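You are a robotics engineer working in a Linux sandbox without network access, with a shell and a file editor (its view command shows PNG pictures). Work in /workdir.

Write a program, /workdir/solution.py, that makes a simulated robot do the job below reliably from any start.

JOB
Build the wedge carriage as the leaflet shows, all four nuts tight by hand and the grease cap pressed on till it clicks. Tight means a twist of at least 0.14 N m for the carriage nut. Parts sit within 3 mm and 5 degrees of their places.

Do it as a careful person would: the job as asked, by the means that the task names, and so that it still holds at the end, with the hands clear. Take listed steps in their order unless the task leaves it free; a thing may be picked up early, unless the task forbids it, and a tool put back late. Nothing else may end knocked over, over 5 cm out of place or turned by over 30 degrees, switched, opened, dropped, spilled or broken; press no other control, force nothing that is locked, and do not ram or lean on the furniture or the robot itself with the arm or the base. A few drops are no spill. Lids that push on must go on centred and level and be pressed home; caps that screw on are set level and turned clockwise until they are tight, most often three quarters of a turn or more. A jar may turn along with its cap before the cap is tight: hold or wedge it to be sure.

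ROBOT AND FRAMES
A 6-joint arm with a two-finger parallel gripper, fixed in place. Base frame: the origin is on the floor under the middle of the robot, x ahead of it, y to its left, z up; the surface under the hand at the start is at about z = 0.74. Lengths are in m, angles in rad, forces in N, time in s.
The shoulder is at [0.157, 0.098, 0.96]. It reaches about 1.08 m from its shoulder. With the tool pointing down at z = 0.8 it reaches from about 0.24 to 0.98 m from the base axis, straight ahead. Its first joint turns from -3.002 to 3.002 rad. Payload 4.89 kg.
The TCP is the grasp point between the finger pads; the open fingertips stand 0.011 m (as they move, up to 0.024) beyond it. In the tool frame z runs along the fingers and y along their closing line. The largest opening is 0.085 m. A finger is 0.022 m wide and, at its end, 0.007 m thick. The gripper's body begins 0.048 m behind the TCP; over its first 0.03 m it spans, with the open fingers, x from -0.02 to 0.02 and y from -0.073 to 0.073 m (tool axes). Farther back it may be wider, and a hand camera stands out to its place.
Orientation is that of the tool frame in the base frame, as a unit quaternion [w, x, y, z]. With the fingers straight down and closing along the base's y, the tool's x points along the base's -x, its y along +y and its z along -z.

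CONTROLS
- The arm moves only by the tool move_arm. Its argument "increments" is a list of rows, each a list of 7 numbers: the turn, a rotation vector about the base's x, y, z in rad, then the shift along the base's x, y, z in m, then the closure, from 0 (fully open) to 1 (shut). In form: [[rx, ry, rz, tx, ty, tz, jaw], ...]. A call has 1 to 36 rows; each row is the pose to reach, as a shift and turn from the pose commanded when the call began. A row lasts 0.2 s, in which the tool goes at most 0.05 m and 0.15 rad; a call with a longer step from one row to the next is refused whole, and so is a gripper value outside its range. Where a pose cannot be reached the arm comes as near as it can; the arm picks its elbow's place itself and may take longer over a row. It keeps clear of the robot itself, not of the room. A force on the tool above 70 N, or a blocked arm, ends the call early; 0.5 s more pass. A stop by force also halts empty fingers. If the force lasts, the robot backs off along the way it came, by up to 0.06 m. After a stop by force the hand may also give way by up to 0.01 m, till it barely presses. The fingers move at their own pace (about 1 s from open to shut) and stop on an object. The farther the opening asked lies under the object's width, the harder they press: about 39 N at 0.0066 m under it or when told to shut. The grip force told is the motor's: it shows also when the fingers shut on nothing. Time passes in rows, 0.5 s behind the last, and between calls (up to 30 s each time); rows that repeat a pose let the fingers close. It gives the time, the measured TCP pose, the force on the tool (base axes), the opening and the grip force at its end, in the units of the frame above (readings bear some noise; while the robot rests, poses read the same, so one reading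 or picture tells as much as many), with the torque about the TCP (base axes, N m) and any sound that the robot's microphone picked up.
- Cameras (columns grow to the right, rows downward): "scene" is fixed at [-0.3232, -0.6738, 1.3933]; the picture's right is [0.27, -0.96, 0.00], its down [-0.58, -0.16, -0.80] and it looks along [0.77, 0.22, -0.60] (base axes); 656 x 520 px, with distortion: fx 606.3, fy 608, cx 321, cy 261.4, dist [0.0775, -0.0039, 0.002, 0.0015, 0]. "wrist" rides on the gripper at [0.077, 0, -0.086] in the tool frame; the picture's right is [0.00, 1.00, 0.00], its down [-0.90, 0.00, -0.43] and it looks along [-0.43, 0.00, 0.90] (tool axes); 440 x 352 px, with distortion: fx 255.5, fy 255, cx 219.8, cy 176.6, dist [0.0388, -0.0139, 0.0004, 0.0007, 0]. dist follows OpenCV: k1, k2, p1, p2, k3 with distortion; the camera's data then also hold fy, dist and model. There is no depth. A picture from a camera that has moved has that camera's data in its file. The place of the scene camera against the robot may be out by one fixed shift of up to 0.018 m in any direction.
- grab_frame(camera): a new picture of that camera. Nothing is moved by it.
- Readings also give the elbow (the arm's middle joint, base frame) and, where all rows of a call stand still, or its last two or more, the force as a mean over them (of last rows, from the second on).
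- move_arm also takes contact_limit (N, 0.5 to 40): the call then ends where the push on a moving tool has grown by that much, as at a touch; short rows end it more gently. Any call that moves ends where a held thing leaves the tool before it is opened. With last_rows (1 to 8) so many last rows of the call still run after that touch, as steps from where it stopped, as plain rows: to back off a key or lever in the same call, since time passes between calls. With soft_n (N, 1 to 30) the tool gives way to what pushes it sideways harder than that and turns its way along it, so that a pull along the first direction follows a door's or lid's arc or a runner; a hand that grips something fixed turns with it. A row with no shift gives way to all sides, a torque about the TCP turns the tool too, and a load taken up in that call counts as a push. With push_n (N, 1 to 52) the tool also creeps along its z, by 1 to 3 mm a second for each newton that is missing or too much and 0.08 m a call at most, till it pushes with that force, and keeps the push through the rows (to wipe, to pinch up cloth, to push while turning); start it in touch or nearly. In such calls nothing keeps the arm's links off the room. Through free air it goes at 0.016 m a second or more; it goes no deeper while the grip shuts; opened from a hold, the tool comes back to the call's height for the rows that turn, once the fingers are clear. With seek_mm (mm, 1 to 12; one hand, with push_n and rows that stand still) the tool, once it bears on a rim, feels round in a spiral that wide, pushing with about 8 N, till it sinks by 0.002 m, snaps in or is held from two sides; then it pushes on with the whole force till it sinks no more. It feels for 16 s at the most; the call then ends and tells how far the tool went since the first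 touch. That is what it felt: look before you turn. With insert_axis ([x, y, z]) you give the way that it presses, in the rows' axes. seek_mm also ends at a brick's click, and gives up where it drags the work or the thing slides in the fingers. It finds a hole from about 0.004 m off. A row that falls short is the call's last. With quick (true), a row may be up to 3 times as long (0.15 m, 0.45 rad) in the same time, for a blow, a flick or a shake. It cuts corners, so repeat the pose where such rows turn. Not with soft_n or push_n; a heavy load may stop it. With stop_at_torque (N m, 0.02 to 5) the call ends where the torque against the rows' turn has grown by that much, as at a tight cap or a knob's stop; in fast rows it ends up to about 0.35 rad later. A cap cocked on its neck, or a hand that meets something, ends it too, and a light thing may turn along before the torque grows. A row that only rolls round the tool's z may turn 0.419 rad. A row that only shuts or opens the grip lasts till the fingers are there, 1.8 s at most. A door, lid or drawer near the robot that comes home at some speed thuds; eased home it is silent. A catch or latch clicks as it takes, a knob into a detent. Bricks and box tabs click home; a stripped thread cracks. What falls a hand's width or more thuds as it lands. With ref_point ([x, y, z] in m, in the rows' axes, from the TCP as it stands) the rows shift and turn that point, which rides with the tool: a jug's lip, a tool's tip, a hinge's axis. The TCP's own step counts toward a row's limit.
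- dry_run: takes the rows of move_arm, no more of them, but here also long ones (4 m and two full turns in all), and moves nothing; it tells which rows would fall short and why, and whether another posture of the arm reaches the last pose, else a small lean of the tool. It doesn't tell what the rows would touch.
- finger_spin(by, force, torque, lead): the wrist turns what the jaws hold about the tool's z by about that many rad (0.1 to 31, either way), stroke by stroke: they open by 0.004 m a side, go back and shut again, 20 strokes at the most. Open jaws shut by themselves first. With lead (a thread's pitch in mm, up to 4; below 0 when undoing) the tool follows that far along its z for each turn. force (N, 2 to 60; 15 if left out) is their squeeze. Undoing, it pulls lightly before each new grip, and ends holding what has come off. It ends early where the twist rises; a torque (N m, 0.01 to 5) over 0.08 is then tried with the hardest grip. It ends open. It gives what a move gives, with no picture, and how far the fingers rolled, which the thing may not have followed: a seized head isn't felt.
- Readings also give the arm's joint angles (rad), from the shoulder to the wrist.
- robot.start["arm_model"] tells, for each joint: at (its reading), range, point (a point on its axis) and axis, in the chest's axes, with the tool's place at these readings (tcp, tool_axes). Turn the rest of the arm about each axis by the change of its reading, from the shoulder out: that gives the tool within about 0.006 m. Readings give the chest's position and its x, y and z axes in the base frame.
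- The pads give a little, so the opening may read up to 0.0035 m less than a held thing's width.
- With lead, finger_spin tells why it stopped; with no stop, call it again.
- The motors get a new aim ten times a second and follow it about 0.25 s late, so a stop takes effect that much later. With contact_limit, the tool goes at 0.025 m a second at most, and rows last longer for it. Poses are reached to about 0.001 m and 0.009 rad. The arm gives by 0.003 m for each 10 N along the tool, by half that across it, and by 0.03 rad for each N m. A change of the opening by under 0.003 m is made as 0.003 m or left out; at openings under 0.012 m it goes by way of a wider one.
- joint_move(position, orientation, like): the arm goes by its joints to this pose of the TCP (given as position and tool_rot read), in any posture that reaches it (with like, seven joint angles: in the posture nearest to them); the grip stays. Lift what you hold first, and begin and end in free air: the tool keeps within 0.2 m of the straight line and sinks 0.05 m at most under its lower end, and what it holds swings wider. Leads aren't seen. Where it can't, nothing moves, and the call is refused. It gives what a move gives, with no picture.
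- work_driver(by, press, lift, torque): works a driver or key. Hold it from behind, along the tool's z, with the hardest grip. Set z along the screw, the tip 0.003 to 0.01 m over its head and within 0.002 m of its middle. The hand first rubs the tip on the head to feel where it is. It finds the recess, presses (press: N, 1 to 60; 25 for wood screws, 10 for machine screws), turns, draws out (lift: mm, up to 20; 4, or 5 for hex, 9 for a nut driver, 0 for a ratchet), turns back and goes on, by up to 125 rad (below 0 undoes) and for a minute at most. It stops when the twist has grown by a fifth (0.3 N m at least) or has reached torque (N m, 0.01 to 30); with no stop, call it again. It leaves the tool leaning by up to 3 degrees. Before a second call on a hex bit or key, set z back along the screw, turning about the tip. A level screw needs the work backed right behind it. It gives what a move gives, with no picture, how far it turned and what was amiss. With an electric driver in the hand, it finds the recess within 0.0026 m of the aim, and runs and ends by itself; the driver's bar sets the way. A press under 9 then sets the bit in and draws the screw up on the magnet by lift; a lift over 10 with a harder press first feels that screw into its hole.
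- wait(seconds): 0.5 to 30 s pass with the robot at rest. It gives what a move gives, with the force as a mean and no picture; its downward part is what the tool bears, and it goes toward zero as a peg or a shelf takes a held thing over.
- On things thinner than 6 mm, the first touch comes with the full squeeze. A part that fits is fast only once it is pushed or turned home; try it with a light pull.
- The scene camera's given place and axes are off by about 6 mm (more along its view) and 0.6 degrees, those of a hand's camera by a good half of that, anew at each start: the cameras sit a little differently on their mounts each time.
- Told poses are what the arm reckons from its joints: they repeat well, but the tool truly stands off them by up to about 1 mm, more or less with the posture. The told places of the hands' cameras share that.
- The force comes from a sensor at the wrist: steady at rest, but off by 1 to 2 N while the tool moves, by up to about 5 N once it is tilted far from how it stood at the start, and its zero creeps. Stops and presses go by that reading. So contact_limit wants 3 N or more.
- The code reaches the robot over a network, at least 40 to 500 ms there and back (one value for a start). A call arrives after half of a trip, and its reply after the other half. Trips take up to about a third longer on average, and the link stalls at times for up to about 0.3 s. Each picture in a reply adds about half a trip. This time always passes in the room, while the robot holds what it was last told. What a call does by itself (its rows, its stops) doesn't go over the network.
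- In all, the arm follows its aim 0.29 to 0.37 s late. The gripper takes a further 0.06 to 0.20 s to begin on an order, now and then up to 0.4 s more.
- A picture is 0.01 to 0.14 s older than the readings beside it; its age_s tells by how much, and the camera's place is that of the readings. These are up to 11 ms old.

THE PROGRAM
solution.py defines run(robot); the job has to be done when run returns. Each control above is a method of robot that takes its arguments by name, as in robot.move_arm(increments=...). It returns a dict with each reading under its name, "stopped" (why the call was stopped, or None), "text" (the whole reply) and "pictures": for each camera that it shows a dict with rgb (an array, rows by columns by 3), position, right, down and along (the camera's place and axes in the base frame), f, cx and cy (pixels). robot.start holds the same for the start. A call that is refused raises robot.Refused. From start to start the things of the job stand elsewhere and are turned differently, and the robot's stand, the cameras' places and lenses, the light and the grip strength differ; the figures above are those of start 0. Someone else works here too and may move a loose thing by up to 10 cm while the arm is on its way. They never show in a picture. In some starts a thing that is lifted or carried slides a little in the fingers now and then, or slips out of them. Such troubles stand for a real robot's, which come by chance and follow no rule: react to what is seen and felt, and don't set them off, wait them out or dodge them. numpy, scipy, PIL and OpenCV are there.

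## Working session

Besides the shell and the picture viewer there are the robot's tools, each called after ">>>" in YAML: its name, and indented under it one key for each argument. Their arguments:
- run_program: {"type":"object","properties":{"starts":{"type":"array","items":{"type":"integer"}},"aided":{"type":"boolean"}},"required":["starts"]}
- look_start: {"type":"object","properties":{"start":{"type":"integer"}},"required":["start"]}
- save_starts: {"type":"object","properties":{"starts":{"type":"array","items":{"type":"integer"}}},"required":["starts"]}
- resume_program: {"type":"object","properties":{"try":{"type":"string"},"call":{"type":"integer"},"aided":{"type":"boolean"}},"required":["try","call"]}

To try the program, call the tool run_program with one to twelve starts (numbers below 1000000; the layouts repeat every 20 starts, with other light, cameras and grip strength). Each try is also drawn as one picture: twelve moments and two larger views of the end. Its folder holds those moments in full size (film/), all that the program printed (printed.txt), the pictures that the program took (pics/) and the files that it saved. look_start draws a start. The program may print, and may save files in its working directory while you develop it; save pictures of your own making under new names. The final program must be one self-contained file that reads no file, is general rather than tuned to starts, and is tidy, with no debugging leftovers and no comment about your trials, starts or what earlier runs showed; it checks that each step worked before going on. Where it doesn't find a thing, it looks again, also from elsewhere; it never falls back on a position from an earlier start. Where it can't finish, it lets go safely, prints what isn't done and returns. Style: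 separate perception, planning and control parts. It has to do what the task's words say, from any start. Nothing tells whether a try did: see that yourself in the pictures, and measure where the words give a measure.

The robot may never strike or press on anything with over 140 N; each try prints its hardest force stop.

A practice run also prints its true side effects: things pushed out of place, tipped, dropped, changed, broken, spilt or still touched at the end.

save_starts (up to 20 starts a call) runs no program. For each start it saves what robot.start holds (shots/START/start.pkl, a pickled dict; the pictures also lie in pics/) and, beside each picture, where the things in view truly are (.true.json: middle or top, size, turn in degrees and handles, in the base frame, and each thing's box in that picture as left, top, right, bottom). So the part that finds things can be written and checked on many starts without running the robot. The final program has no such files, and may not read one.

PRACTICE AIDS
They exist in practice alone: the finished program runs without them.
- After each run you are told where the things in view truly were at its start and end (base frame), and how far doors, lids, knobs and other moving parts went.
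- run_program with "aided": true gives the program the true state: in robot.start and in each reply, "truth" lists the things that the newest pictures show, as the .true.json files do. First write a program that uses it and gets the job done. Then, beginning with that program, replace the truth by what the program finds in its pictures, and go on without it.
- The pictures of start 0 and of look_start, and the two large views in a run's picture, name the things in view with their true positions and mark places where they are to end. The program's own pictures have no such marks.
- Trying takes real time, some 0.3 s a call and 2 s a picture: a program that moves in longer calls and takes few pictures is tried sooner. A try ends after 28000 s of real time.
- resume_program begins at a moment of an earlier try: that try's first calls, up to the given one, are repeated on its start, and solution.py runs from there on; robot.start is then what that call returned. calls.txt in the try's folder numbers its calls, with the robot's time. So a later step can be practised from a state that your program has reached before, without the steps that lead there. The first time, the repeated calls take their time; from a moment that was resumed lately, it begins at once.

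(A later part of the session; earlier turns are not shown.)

```bash
cd /workdir; head -50 runs/003_start0/printed.txt | cut -c1-190; python3 -c "
import pickle,json,numpy as np
from scipy.spatial.transform import Rotation as R
np.set_printoptions(precision=4,suppress=True,linewidth=200)
L=pickle.load(open('runs/003_start0/log.pkl','rb'))
for i,(tag,w,d) in enumerate(L[:34]):
    if tag=='scene': continue
    q=d['tool_rot']; Rt=R.from_quat([q[1],q[2],q[3],q[0]]).as_matrix()
    Rc=np.c_[w['right'],w['down'],w['along']]
    print(i,tag,Rt.T@(w['position']-d['position']),Rc.T@(d['position']-w['position']),Rt.T@w['along'],Rt.T@w['right'],w['age_s'])
"
```

```text
move [ 0.486 -0.4    0.93 ] [ 0.  -0.3 -0.4] [0.0018 0.0008 0.0005] 0.0851 None [-0.1, 0.2, 0.3] [-0.986, 0.307, 0.0, 1.78, 2.086, 1.571, -1.77]
move [ 0.486 -0.4    0.93 ] [ 0.  -0.1 -0.2] [-0.0011  0.0026  0.004 ] 0.0851 None [-0.5, 0.8, -0.9] [-0.984, 0.307, 0.0, 1.78, 2.086, 1.574, -0.202]
move [ 0.486 -0.4    0.93 ] [-0.1  0.  -0.3] [0.0029 0.0034 0.0005] 0.0851 None [-0.4, 0.3, -0.1] [-0.984, 0.307, 0.0, 1.778, 2.082, 1.571, 1.37]
move [ 0.486 -0.4    0.93 ] [-0.2  0.   0.1] [0.0004 0.002  0.0007] 0.0851 None [-0.5, 0.5, 0.8] [-0.986, 0.305, 0.0, 1.778, 2.082, 1.573, 2.592]
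move [ 0.486 -0.4    0.93 ] [-0.2  0.   0.1] [-0.0018 -0.0008  0.0005] 0.0851 None [-0.1, -0.2, 0.1] [-0.984, 0.305, 0.0, 1.782, 2.087, 1.573, 1.37]
move [ 0.486 -0.4    0.93 ] [-0.2 -0.1  0.2] [-0.0015 -0.0037 -0.0005] 0.0851 None [-0.4, -0.7, -0.6] [-0.988, 0.304, 0.0, 1.784, 2.089, 1.567, -0.202]
move [ 0.486 -0.4    0.93 ] [-0.1 -0.1  0.2] [ 0.0008 -0.0018  0.0005] 0.0851 None [-1.1, -0.7, 0.0] [-0.986, 0.305, 0.0, 1.78, 2.086, 1.569, -1.773]
move [ 0.486 -0.4    0.93 ] [-0.1 -0.1  0.1] [0.0028 0.0004 0.002 ] 0.0851 None [0.1, -0.1, -1.2] [-0.986, 0.307, 0.0, 1.778, 2.08, 1.571, -2.82]
move [ 0.486 -0.4    0.93 ] [-0.2 -0.1  0.2] [ 0.001  -0.0039 -0.006 ] 0.0851 None [-0.4, 0.2, 0.8] [-0.988, 0.304, 0.0, 1.782, 2.087, 1.567, -1.506]
move [ 0.5779 -0.3646  0.84  ] [-0.  -0.4 -0.3] [ 0.0015  0.0037 -0.0005] 0.0851 None [-0.1, -0.1, 0.2] [-0.827, 0.527, 0.0, 1.719, 2.244, 1.573, -0.042]
move [ 0.5284 -0.3151  0.84  ] [ 0.2  0.3 -0.2] [0.     0.     0.0014] 0.0851 None [-0.4, 0.0, 0.0] [-0.831, 0.396, 0.0, 1.934, 2.332, 1.571, -0.047]
move [ 0.4011 -0.4424  0.84  ] [-0.1  0.4 -0.1] [0.0026 0.0011 0.0014] 0.0851 None [0.1, 0.6, -0.1] [-1.157, 0.386, 0.0, 1.95, 2.334, 1.569, -0.372]
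move [ 0.4506 -0.4919  0.84  ] [ 0.7 -0.2  0.1] [0.0034 0.0029 0.0014] 0.0851 None [-0.2, 0.2, 0.4] [-1.114, 0.518, 0.0, 1.733, 2.246, 1.573, -0.33]
move [ 0.5567 -0.4707  0.84  ] [ 0.3  0.3 -0.3] [0.0015 0.0037 0.0014] 0.0851 None [-0.4, 0.5, 0.1] [-0.955, 0.627, 0.0, 1.546, 2.169, 1.574, -0.169]
move [ 0.4436 -0.3576  0.91  ] [ 0.2  1.1 -0.2] [-0.0051 -0.0012  0.0011] 0.0851 None [-2.3, 0.9, -1.4] [-1.058, 0.115, 0.0, 2.281, 2.787, 1.466, -0.253]
move [ 0.4011 -0.3151  0.91  ] [-0.2 -0.2  0.2] [-0.0007  0.0039 -0.0004] 0.0851 None [-5.0, 0.5, -2.6] [-1.199, 0.136, 0.0, 2.672, 3.56, 1.279, -0.298]
move [ 0.433 -0.453  0.91 ] [0.2 0.3 0.6] [ 0.0005 -0.0013  0.0012] 0.0851 None [0.1, 3.5, 1.7] [-1.295, 0.393, 0.0, 1.724, 1.855, 1.138, -0.567]
move [ 0.539 -0.347  0.91 ] [ 0.8  0.2 -0.5] [ 0.0028 -0.0011 -0.0027] 0.0851 None [-1.7, -2.4, -0.9] [-0.66, 0.436, 0.0, 1.717, 2.084, 2.063, 0.145]
move [ 0.486 -0.4    0.91 ] [-0.1 -0.3  0.3] [ 0.0008  0.0018 -0.0005] 0.0851 None [-0.4, -0.2, -0.3] [-0.986, 0.33, 0.0, 1.803, 2.131, 1.571, -0.199]
move [ 0.486 -0.4    0.91 ] [-0.1 -0.3  0.3] [ 0.0008  0.0018 -0.0005] 0.0684 None [-0.4, -0.2, -0.7] [-0.986, 0.332, 0.0, 1.803, 2.131, 1.571, -0.199]
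0.2 0.0684
move [ 0.486 -0.4    0.91 ] [-0.1 -0.3  0.3] [ 0.0034  0.0029 -0.0005] 0.0511 None [-0.4, 0.0, -0.3] [-0.986, 0.332, 0.0, 1.803, 2.131, 1.571, -0.199]
0.4 0.0511
move [ 0.486 -0.4    0.91 ] [-0.1 -0.3  0.3] [ 0.0034  0.0029 -0.0005] 0.0344 None [-0.6, -0.2, 0.0] [-0.986, 0.332, 0.0, 1.803, 2.131, 1.571, -0.199]
0.6 0.0344
move [ 0.486 -0.4    0.91 ] [-0.1 -0.3  0.3] [ 0.0034  0.0029 -0.0005] 0.0253 None [-0.3, -0.2, -0.2] [-0.986, 0.332, 0.0, 1.803, 2.131, 1.571, -0.199]
0.7 0.0253
move [ 0.486 -0.4    0.91 ] [-0.1 -0.3  0.3] [ 0.0034  0.0029 -0.0005] 0.0173 None [-0.5, -0.1, -0.2] [-0.986, 0.332, 0.0, 1.803, 2.131, 1.571, -0.199]
0.8 0.0173
move [ 0.486 -0.4    0.91 ] [-0.1 -0.3  0.3] [ 0.0034  0.0029 -0.0005] 0.0084 None [-0.4, -0.2, -0.3] [-0.986, 0.332, 0.0, 1.803, 2.131, 1.571, -0.199]
0.9 0.0084
move [ 0.486 -0.4    0.91 ] [-0.1 -0.3  0.3] [ 0.0034  0.0029 -0.0005] 0.0 None [-0.3, -0.2, -0.2] [-0.986, 0.332, 0.0, 1.803, 2.131, 1.571, -0.199]
1.0 0.0
move [ 0.486 -0.4    0.91 ] [-0.1 -0.3  0.3] [ 0.0034  0.0029 -0.0005] 0.0847 None [-0.4, -0.1, -0.4] [-0.986, 0.332, 0.0, 1.803, 2.131, 1.571, -0.199]
0.0 0.0847
move [ 0.486 -0.4    0.86 ] [ 0.  -0.1  0. ] [ 0.0034  0.0029 -0.0005] 0.0847 None [-0.4, 0.4, 0.3] [-0.986, 0.403, 0.0, 1.854, 2.253, 1.571, -0.199]
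move [ 0.65  -0.301  0.86 ] [0.7 0.2 0.1] [0.0028 0.     0.0028] 0.0847 None [-0.3, 0.3, -1.1] [-0.675, 0.557, 0.0, 1.606, 2.159, 1.569, 0.894]
move [ 0.65  -0.301  0.838] [0.6 0.  0.1] [ 0.0042 -0.0014  0.0028] 0.0847 None [-0.3, 0.0, -0.3] [-0.677, 0.585, 0.0, 1.625, 2.208, 1.566, 0.892]
move [ 0.65  -0.301  0.838] [0.6 0.  0.2] [ 0.004 -0.002  0.   ] 0.0847 None [-0.9, -0.2, 0.6] [-0.675, 0.585, 0.0, 1.627, 2.21, 1.567, -0.677]
move [ 0.6854 -0.3364  0.803 ] [ 0.4 -0.7 -0.2] [-0.0018  0.0008 -0.0005] 0.0847 None [-1.1, 0.2, 0.6] [-0.682, 0.728, 0.0, 1.478, 2.204, 1.573, 0.101]
move [ 0.6429 -0.2939  0.798 ] [ 0.2 -0.1 -0.3] [-0.0026 -0.0011  0.0014] 0.0847 None [-0.8, -0.1, -0.4] [-0.674, 0.627, 0.0, 1.684, 2.313, 1.573, 0.11]
move [ 0.6429 -0.2939  0.86  ] [ 0.5 -0.5 -0.5] [-0.0018  0.0008  0.0014] 0.0847 None [-0.8, -0.8, -0.6] [-0.674, 0.538, 0.0, 1.641, 2.178, 1.573, 0.11]
move [ 0.652 -0.187  0.86 ] [0.4 0.2 0.1] [ 0.0028  0.     -0.    ] 0.0847 None [-0.2, 0.0, -0.6] [-0.524, 0.473, 0.0, 1.744, 2.217, 1.569, 1.047]
move [ 0.652 -0.187  0.83 ] [ 0.6 -0.2  0. ] [ 0.0028  0.     -0.    ] 0.0847 None [-1.2, -0.4, 0.4] [-0.524, 0.518, 0.0, 1.766, 2.285, 1.569, 1.047]
move [ 0.652 -0.187  0.83 ] [ 0.7 -0.1  0.2] [0.002 0.    0.004] 0.0847 None [-0.2, 0.0, 0.2] [-0.524, 0.518, 0.0, 1.765, 2.283, 1.569, -0.527]
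move [ 0.6874 -0.2224  0.795 ] [ 0.5 -0.  -0.4] [0.0023 0.0055 0.004 ] 0.0847 None [-1.3, -0.4, 0.0] [-0.543, 0.656, 0.0, 1.637, 2.288, 1.571, 0.239]
move [ 0.6449 -0.1799  0.79  ] [-0.  -0.2  0. ] [0.0008 0.0018 0.0058] 0.0847 None [0.4, -0.5, -0.1] [-0.52, 0.571, 0.0, 1.817, 2.384, 1.571, 0.262]
move [ 0.6449 -0.1799  0.86  ] [0.4 0.3 0.4] [0.0034 0.0029 0.0058] 0.0847 None [-0.2, -0.2, 0.0] [-0.518, 0.456, 0.0, 1.77, 2.224, 1.571, 0.262]
move [ 0.686 -0.463  0.86 ] [ 0.3 -1.  -0.1] [ 0.0028  0.     -0.    ] 0.0847 None [0.1, -0.2, 0.8] [-0.81, 0.806, 0.0, 1.161, 1.965, 1.569, 0.761]
move [ 0.686 -0.463  0.833] [ 0.8 -0.3  0.1] [0.0042 0.0014 0.0028] 0.0847 None [0.3, 0.9, 0.2] [-0.81, 0.836, 0.0, 1.183, 2.014, 1.569, 0.759]
0 plate [ 0.0758  0.0004 -0.0854] [-0.0001  0.0319  0.1096] [-0.4287 -0.0022  0.9034] [-0.002   1.      0.0014] 0.027
1 plate [ 0.077   0.0008 -0.0851] [-0.0006  0.033   0.1099] [-0.4293 -0.0015  0.9031] [-0.0006  1.      0.0014] 0.034
3 plate [ 0.0776 -0.0001 -0.0853] [0.0002 0.0333 0.1104] [-0.4305 -0.0009  0.9026] [-0.0002  1.      0.0009] 0.027
4 plate [ 0.077  -0.0008 -0.0855] [0.0008 0.0326 0.1103] [-0.4316 -0.0001  0.902 ] [0.0007 0.9999 0.0004] 0.033
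5 plate [ 0.0775 -0.     -0.0856] [0.0002 0.0329 0.1107] [-0.4323 -0.0018  0.9017] [-0.0004  1.0001  0.0017] 0.043
6 plate [ 0.0766  0.0005 -0.0856] [-0.0006  0.0326  0.1102] [-0.4284  0.0005  0.9036] [ 0.0005  1.     -0.0004] 0.039
8 plate [ 0.0763 -0.0001 -0.0855] [0.     0.0321 0.11  ] [-0.4302  0.0011  0.9027] [-0.0006  1.     -0.0015] 0.029
9 plate [ 0.0763 -0.0007 -0.0853] [0.0005 0.032  0.1099] [-0.4311  0.0018  0.9023] [ 0.      1.     -0.0021] 0.025
10 plate [ 0.0772  0.0006 -0.0852] [-0.0007  0.0329  0.1101] [-0.4306  0.0004  0.9025] [0.0009 1.     0.0001] 0.038
11 plate [ 0.0769  0.0008 -0.0856] [-0.0007  0.0328  0.1103] [-0.4286 -0.001   0.9034] [-0.0001  1.      0.0011] 0.034
12 plate [ 0.0771  0.0006 -0.0854] [-0.0004  0.0329  0.1102] [-0.43   -0.0011  0.9028] [-0.0004  1.      0.0012] 0.051
13 plate [ 0.0772  0.0008 -0.0852] [-0.0007  0.033   0.1101] [-0.4306 -0.0014  0.9026] [0.0003 1.     0.0015] 0.034
14 plate [ 0.077   0.0006 -0.0855] [-0.0006  0.0328  0.1103] [-0.4302 -0.0001  0.9028] [0.0003 1.     0.0003] 0.027
15 plate [ 0.077   0.0005 -0.0856] [-0.0006  0.0329  0.1104] [-0.4284  0.0008  0.9036] [-0.0002  1.     -0.0009] 0.043
16 plate [ 0.0773  0.0006 -0.0856] [-0.0007  0.0331  0.1105] [-0.4292  0.0009  0.9032] [-0.0007  1.     -0.0012] 0.05
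17 plate [ 0.0768  0.0001 -0.0851] [-0.      0.0328  0.1098] [-0.4295 -0.0003  0.9031] [-0.0009  1.0001 -0.0001] 0.046
18 plate [ 0.0772  0.0007 -0.0859] [-0.0008  0.0328  0.1108] [-0.4298  0.0004  0.9028] [0.0021 1.     0.0005] 0.019
19 jaw [ 0.0771  0.001  -0.0854] [-0.0009  0.0327  0.1103] [-0.4313 -0.0009  0.9022] [-0.0011  1.      0.0003] 0.042
20 jaw [ 0.0771  0.001  -0.0854] [-0.0009  0.0327  0.1103] [-0.4313 -0.0009  0.9022] [-0.0011  1.      0.0003] 0.022
21 jaw [ 0.0771  0.001  -0.0854] [-0.0009  0.0327  0.1103] [-0.4313 -0.0009  0.9022] [-0.0011  1.      0.0003] 0.035
22 jaw [ 0.0771  0.001  -0.0854] [-0.0009  0.0327  0.1103] [-0.4313 -0.0009  0.9022] [-0.0011  1.      0.0004] 0.024
23 jaw [ 0.0771  0.001  -0.0854] [-0.0009  0.0327  0.1103] [-0.4313 -0.0009  0.9022] [-0.0011  1.      0.0004] 0.024
24 jaw [ 0.0771  0.001  -0.0854] [-0.0009  0.0327  0.1103] [-0.4313 -0.0009  0.9022] [-0.0011  1.      0.0003] 0.03
25 jaw [ 0.0771  0.001  -0.0854] [-0.0009  0.0327  0.1103] [-0.4313 -0.0009  0.9022] [-0.0011  1.      0.0003] 0.02
26 jaw [ 0.0771  0.001  -0.0854] [-0.0009  0.0327  0.1103] [-0.4313 -0.0009  0.9022] [-0.0011  1.      0.0003] 0.036
27 spacer [ 0.0775  0.     -0.0852] [0.     0.0333 0.1102] [-0.4299 -0.001   0.9029] [0.0002 1.     0.0011] 0.029
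28 spacer [ 0.0765  0.0008 -0.0856] [-0.0008  0.0324  0.1101] [-0.4291 -0.0003  0.9032] [0.0008 1.     0.0007] 0.045
29 spacer [ 0.0771  0.0007 -0.0854] [-0.0008  0.0331  0.1102] [-0.4286 -0.      0.9034] [0.0012 1.     0.0007] 0.051
30 spacer [ 0.0768  0.0006 -0.086 ] [-0.0006  0.0326  0.1106] [-0.4282 -0.0007  0.9036] [0.0012 1.     0.0012] 0.035
31 keeper [ 0.0777  0.0004 -0.0855] [-0.0003  0.0332  0.1107] [-0.4317 -0.0008  0.9021] [0.0006 1.     0.0012] 0.041
32 keeper [ 0.0764  0.0006 -0.0856] [-0.0006  0.0324  0.1101] [-0.4285  0.0003  0.9036] [-0.0002  1.     -0.0005] 0.037
33 keeper [ 0.0772  0.0006 -0.0856] [-0.0006  0.0329  0.1105] [-0.4303  0.0004  0.9026] [-0.0006  1.     -0.0007] 0.023
```

```bash
cd /workdir; cat > dev.py <<'EOF'
import numpy as np, cv2, pickle, json
from scipy.spatial.transform import Rotation as Rot
np.set_printoptions(precision=4,suppress=True,linewidth=200)
def loadpic(base):
    d=json.load(open(base+'.json')); d={k:(np.array(v) if isinstance(v,list) else v) for k,v in d.items()}
    d['rgb']=cv2.imread(base+'.png')[:,:,::-1].copy(); return d
def proj(w,P,dR=None,dp=None):
    Rc=np.c_[w['right'],w['down'],w['along']]; p=np.array(w['position'],float)
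    if dp is not None: p=p+Rc@dp
    if dR is not None: Rc=Rc@Rot.from_rotvec(dR).as_matrix()
    c=(P-p)@Rc; x=c[...,0]/c[...,2]; y=c[...,1]/c[...,2]; k1,k2,p1,p2,k3=w['dist']; r2=x*x+y*y
    g=1+k1*r2+k2*r2*r2
    return np.stack([w['f']*(x*g+2*p1*x*y+p2*(r2+2*x*x))+w['cx'],w['fy']*(y*g+p1*(r2+2*y*y)+2*p2*x*y)+w['cy']],-1)
def ortho(w,c,yaw,hx,hy,res,grid=0.01,**kw):
    xs=np.arange(-hx,hx,res); ys=np.arange(hy,-hy,-res); X,Y=np.meshgrid(xs,ys)
    ex=np.array([np.cos(yaw),np.sin(yaw),0]); ey=np.array([-ex[1],ex[0],0])
    uv=proj(w,np.array(c)+X[...,None]*ex+Y[...,None]*ey,**kw).astype(np.float32)
    im=cv2.remap(np.ascontiguousarray(w['rgb'][:,:,::-1]),uv[...,0],uv[...,1],cv2.INTER_CUBIC)
    if grid:
        for x in np.arange(-int(hx/grid),int(hx/grid)+1)*grid:
            for y in np.arange(-int(hy/grid),int(hy/grid)+1)*grid:
                cv2.circle(im,(int(round((x+hx)/res)),int(round((hy-y)/res))),1 if (x or y) else 3,(0,255,0),-1)
    return im
def tile(ims,cols):
    h=max(i.shape[0] for i in ims);w=max(i.shape[1] for i in ims)
    ims=[cv2.copyMakeBorder(i,0,h-i.shape[0],0,w-i.shape[1],0) for i in ims]
    while len(ims)%cols: ims.append(np.zeros_like(ims[0]))
    return np.vstack([np.hstack(ims[i:i+cols]) for i in range(0,len(ims),cols)])
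def big(w,s=2): return cv2.resize(np.ascontiguousarray(w['rgb'][:,:,::-1]),None,fx=s,fy=s,interpolation=cv2.INTER_CUBIC)
EOF
python3 -c "
from dev import *
L=pickle.load(open('runs/003_start0/log.pkl','rb'))
print([ (i,l[0]) for i,l in enumerate(L)])
cv2.imwrite('tmp/a.png',tile([ortho(L[i][1],[0.486,-0.4,0.756],np.radians(-134),0.14,0.12,0.0003) for i in (1,4)],2))
cv2.imwrite('tmp/b.png',tile([big(L[i][1],1.5) for i in (15,16,17,18,20,22,23,25,26)],3))
"
```

```text
[(0, 'plate'), (1, 'plate'), (2, 'scene'), (3, 'plate'), (4, 'plate'), (5, 'plate'), (6, 'plate'), (7, 'scene'), (8, 'plate'), (9, 'plate'), (10, 'plate'), (11, 'plate'), (12, 'plate'), (13, 'plate'), (14, 'plate'), (15, 'plate'), (16, 'plate'), (17, 'plate'), (18, 'plate'), (19, 'jaw'), (20, 'jaw'), (21, 'jaw'), (22, 'jaw'), (23, 'jaw'), (24, 'jaw'), (25, 'jaw'), (26, 'jaw'), (27, 'spacer'), (28, 'spacer'), (29, 'spacer'), (30, 'spacer'), (31, 'keeper'), (32, 'keeper'), (33, 'keeper'), (34, 'keeper'), (35, 'pad'), (36, 'pad'), (37, 'pad'), (38, 'pad'), (39, 'dowel'), (40, 'dowel'), (41, 'dowel'), (42, 'dowel'), (43, 'nut'), (44, 'nut'), (45, 'nut'), (46, 'nut'), (47, 'washer'), (48, 'washer'), (49, 'washer'), (50, 'washer'), (51, 'shim'), (52, 'shim'), (53, 'shim'), (54, 'shim'), (55, 'cap'), (56, 'cap'), (57, 'cap'), (58, 'cap'), (59, 'bush'), (60, 'bush'), (61, 'bush'), (62, 'bush')]
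```

View /workdir/tmp/a.png

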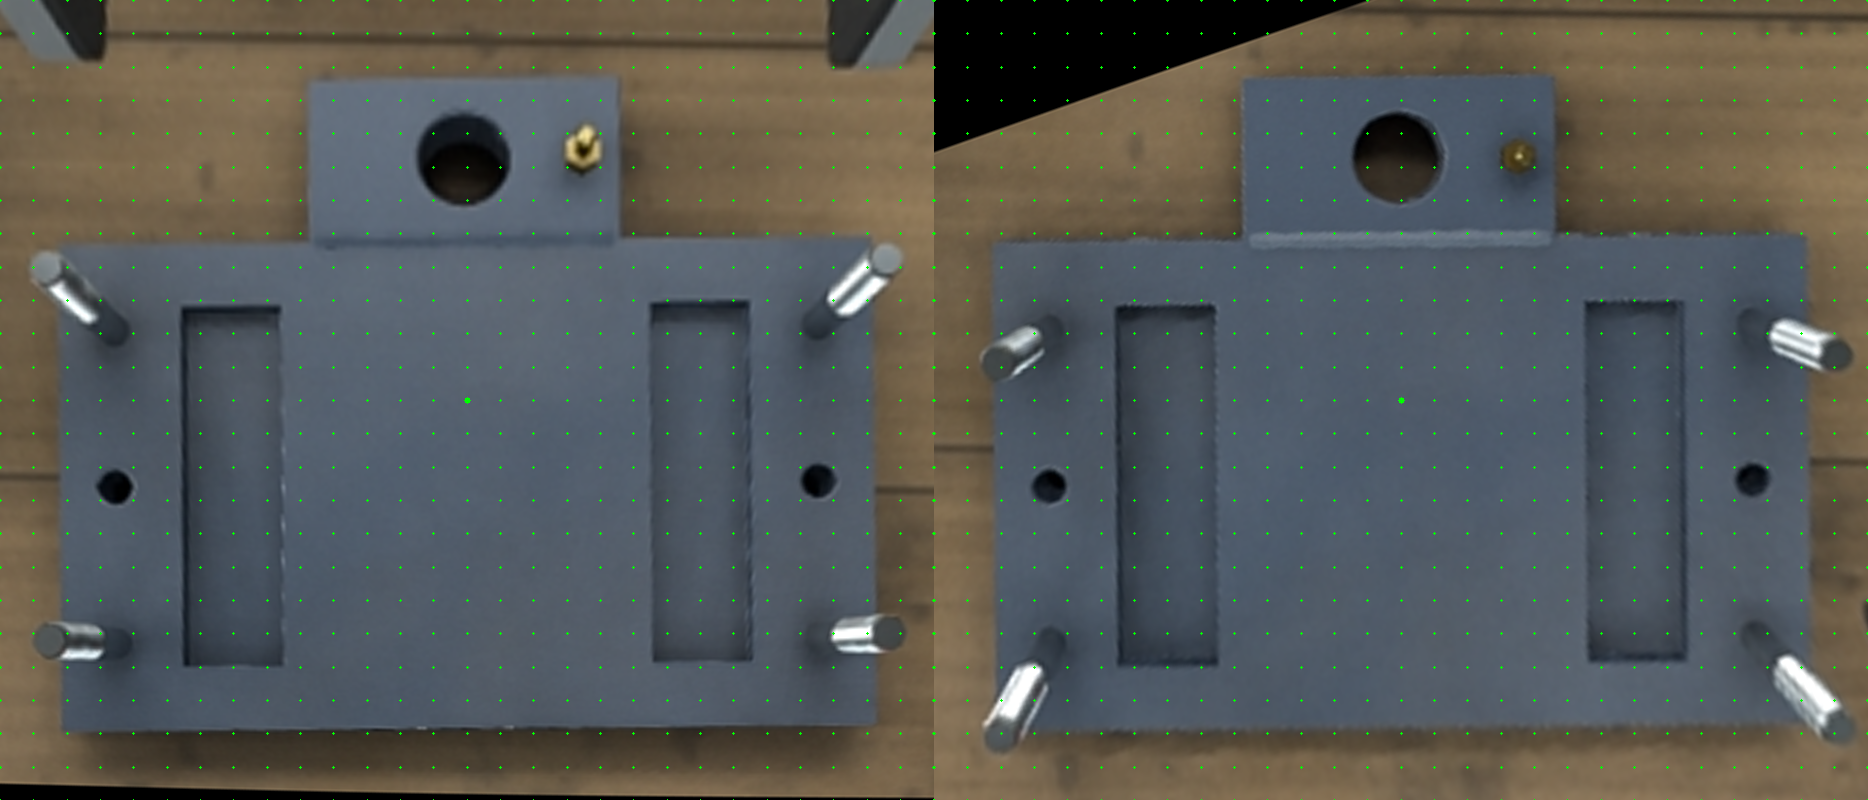

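View /workdir/tmp/b.png

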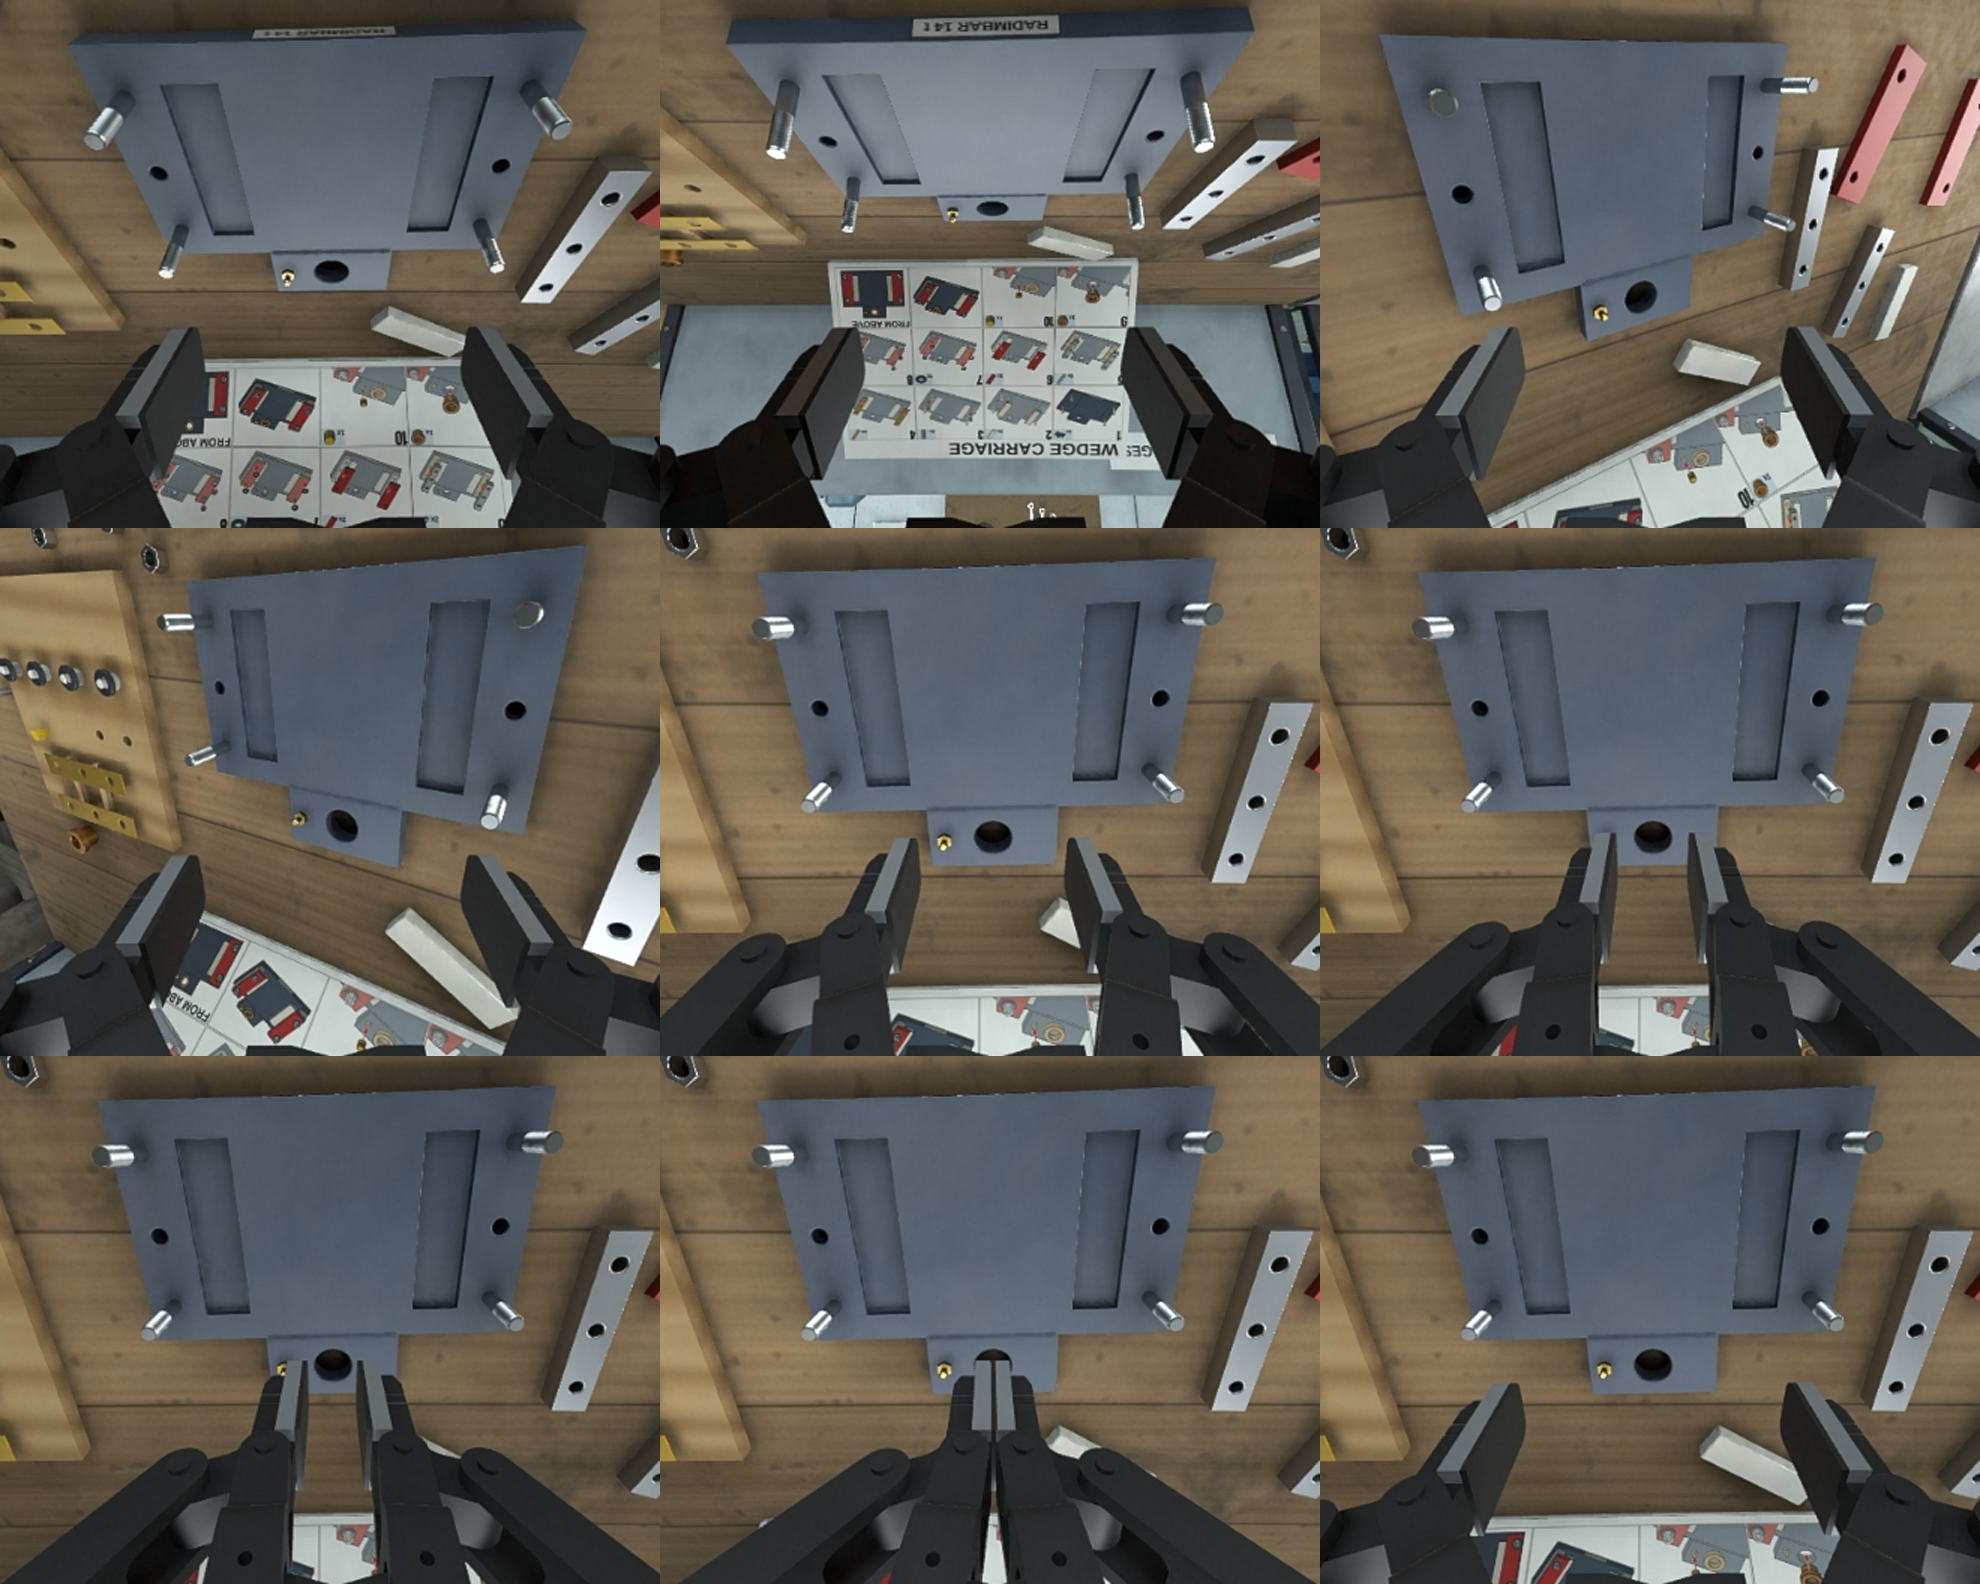

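```bash
cd /workdir; python3 -c "
from dev import *
L=pickle.load(open('runs/003_start0/log.pkl','rb'))
cv2.imwrite('tmp/a.png',tile([big(L[i][1],1.1) for i in range(27,39)],4))
P={'dowel':[0.456,-0.226,0.758],'nut':[0.287,-0.439,0.745],'washer':[0.264,-0.599,0.766],'cap':[0.245,-0.735,0.76],'bush':[0.352,-0.824,0.753]}
ims=[]
for tag,w,d in L:
    if tag in P:
        u,v=proj(w,np.array(P[tag])); s=45 if tag!='cap' else 90
        ims.append(cv2.resize(cv2.getRectSubPix(np.ascontiguousarray(w['rgb'][:,:,::-1]),(2*s,2*s),(u,v)),(360,360),interpolation=cv2.INTER_CUBIC))
cv2.imwrite('tmp/b.png',tile(ims,4))
"
```

```text
(no output)
```

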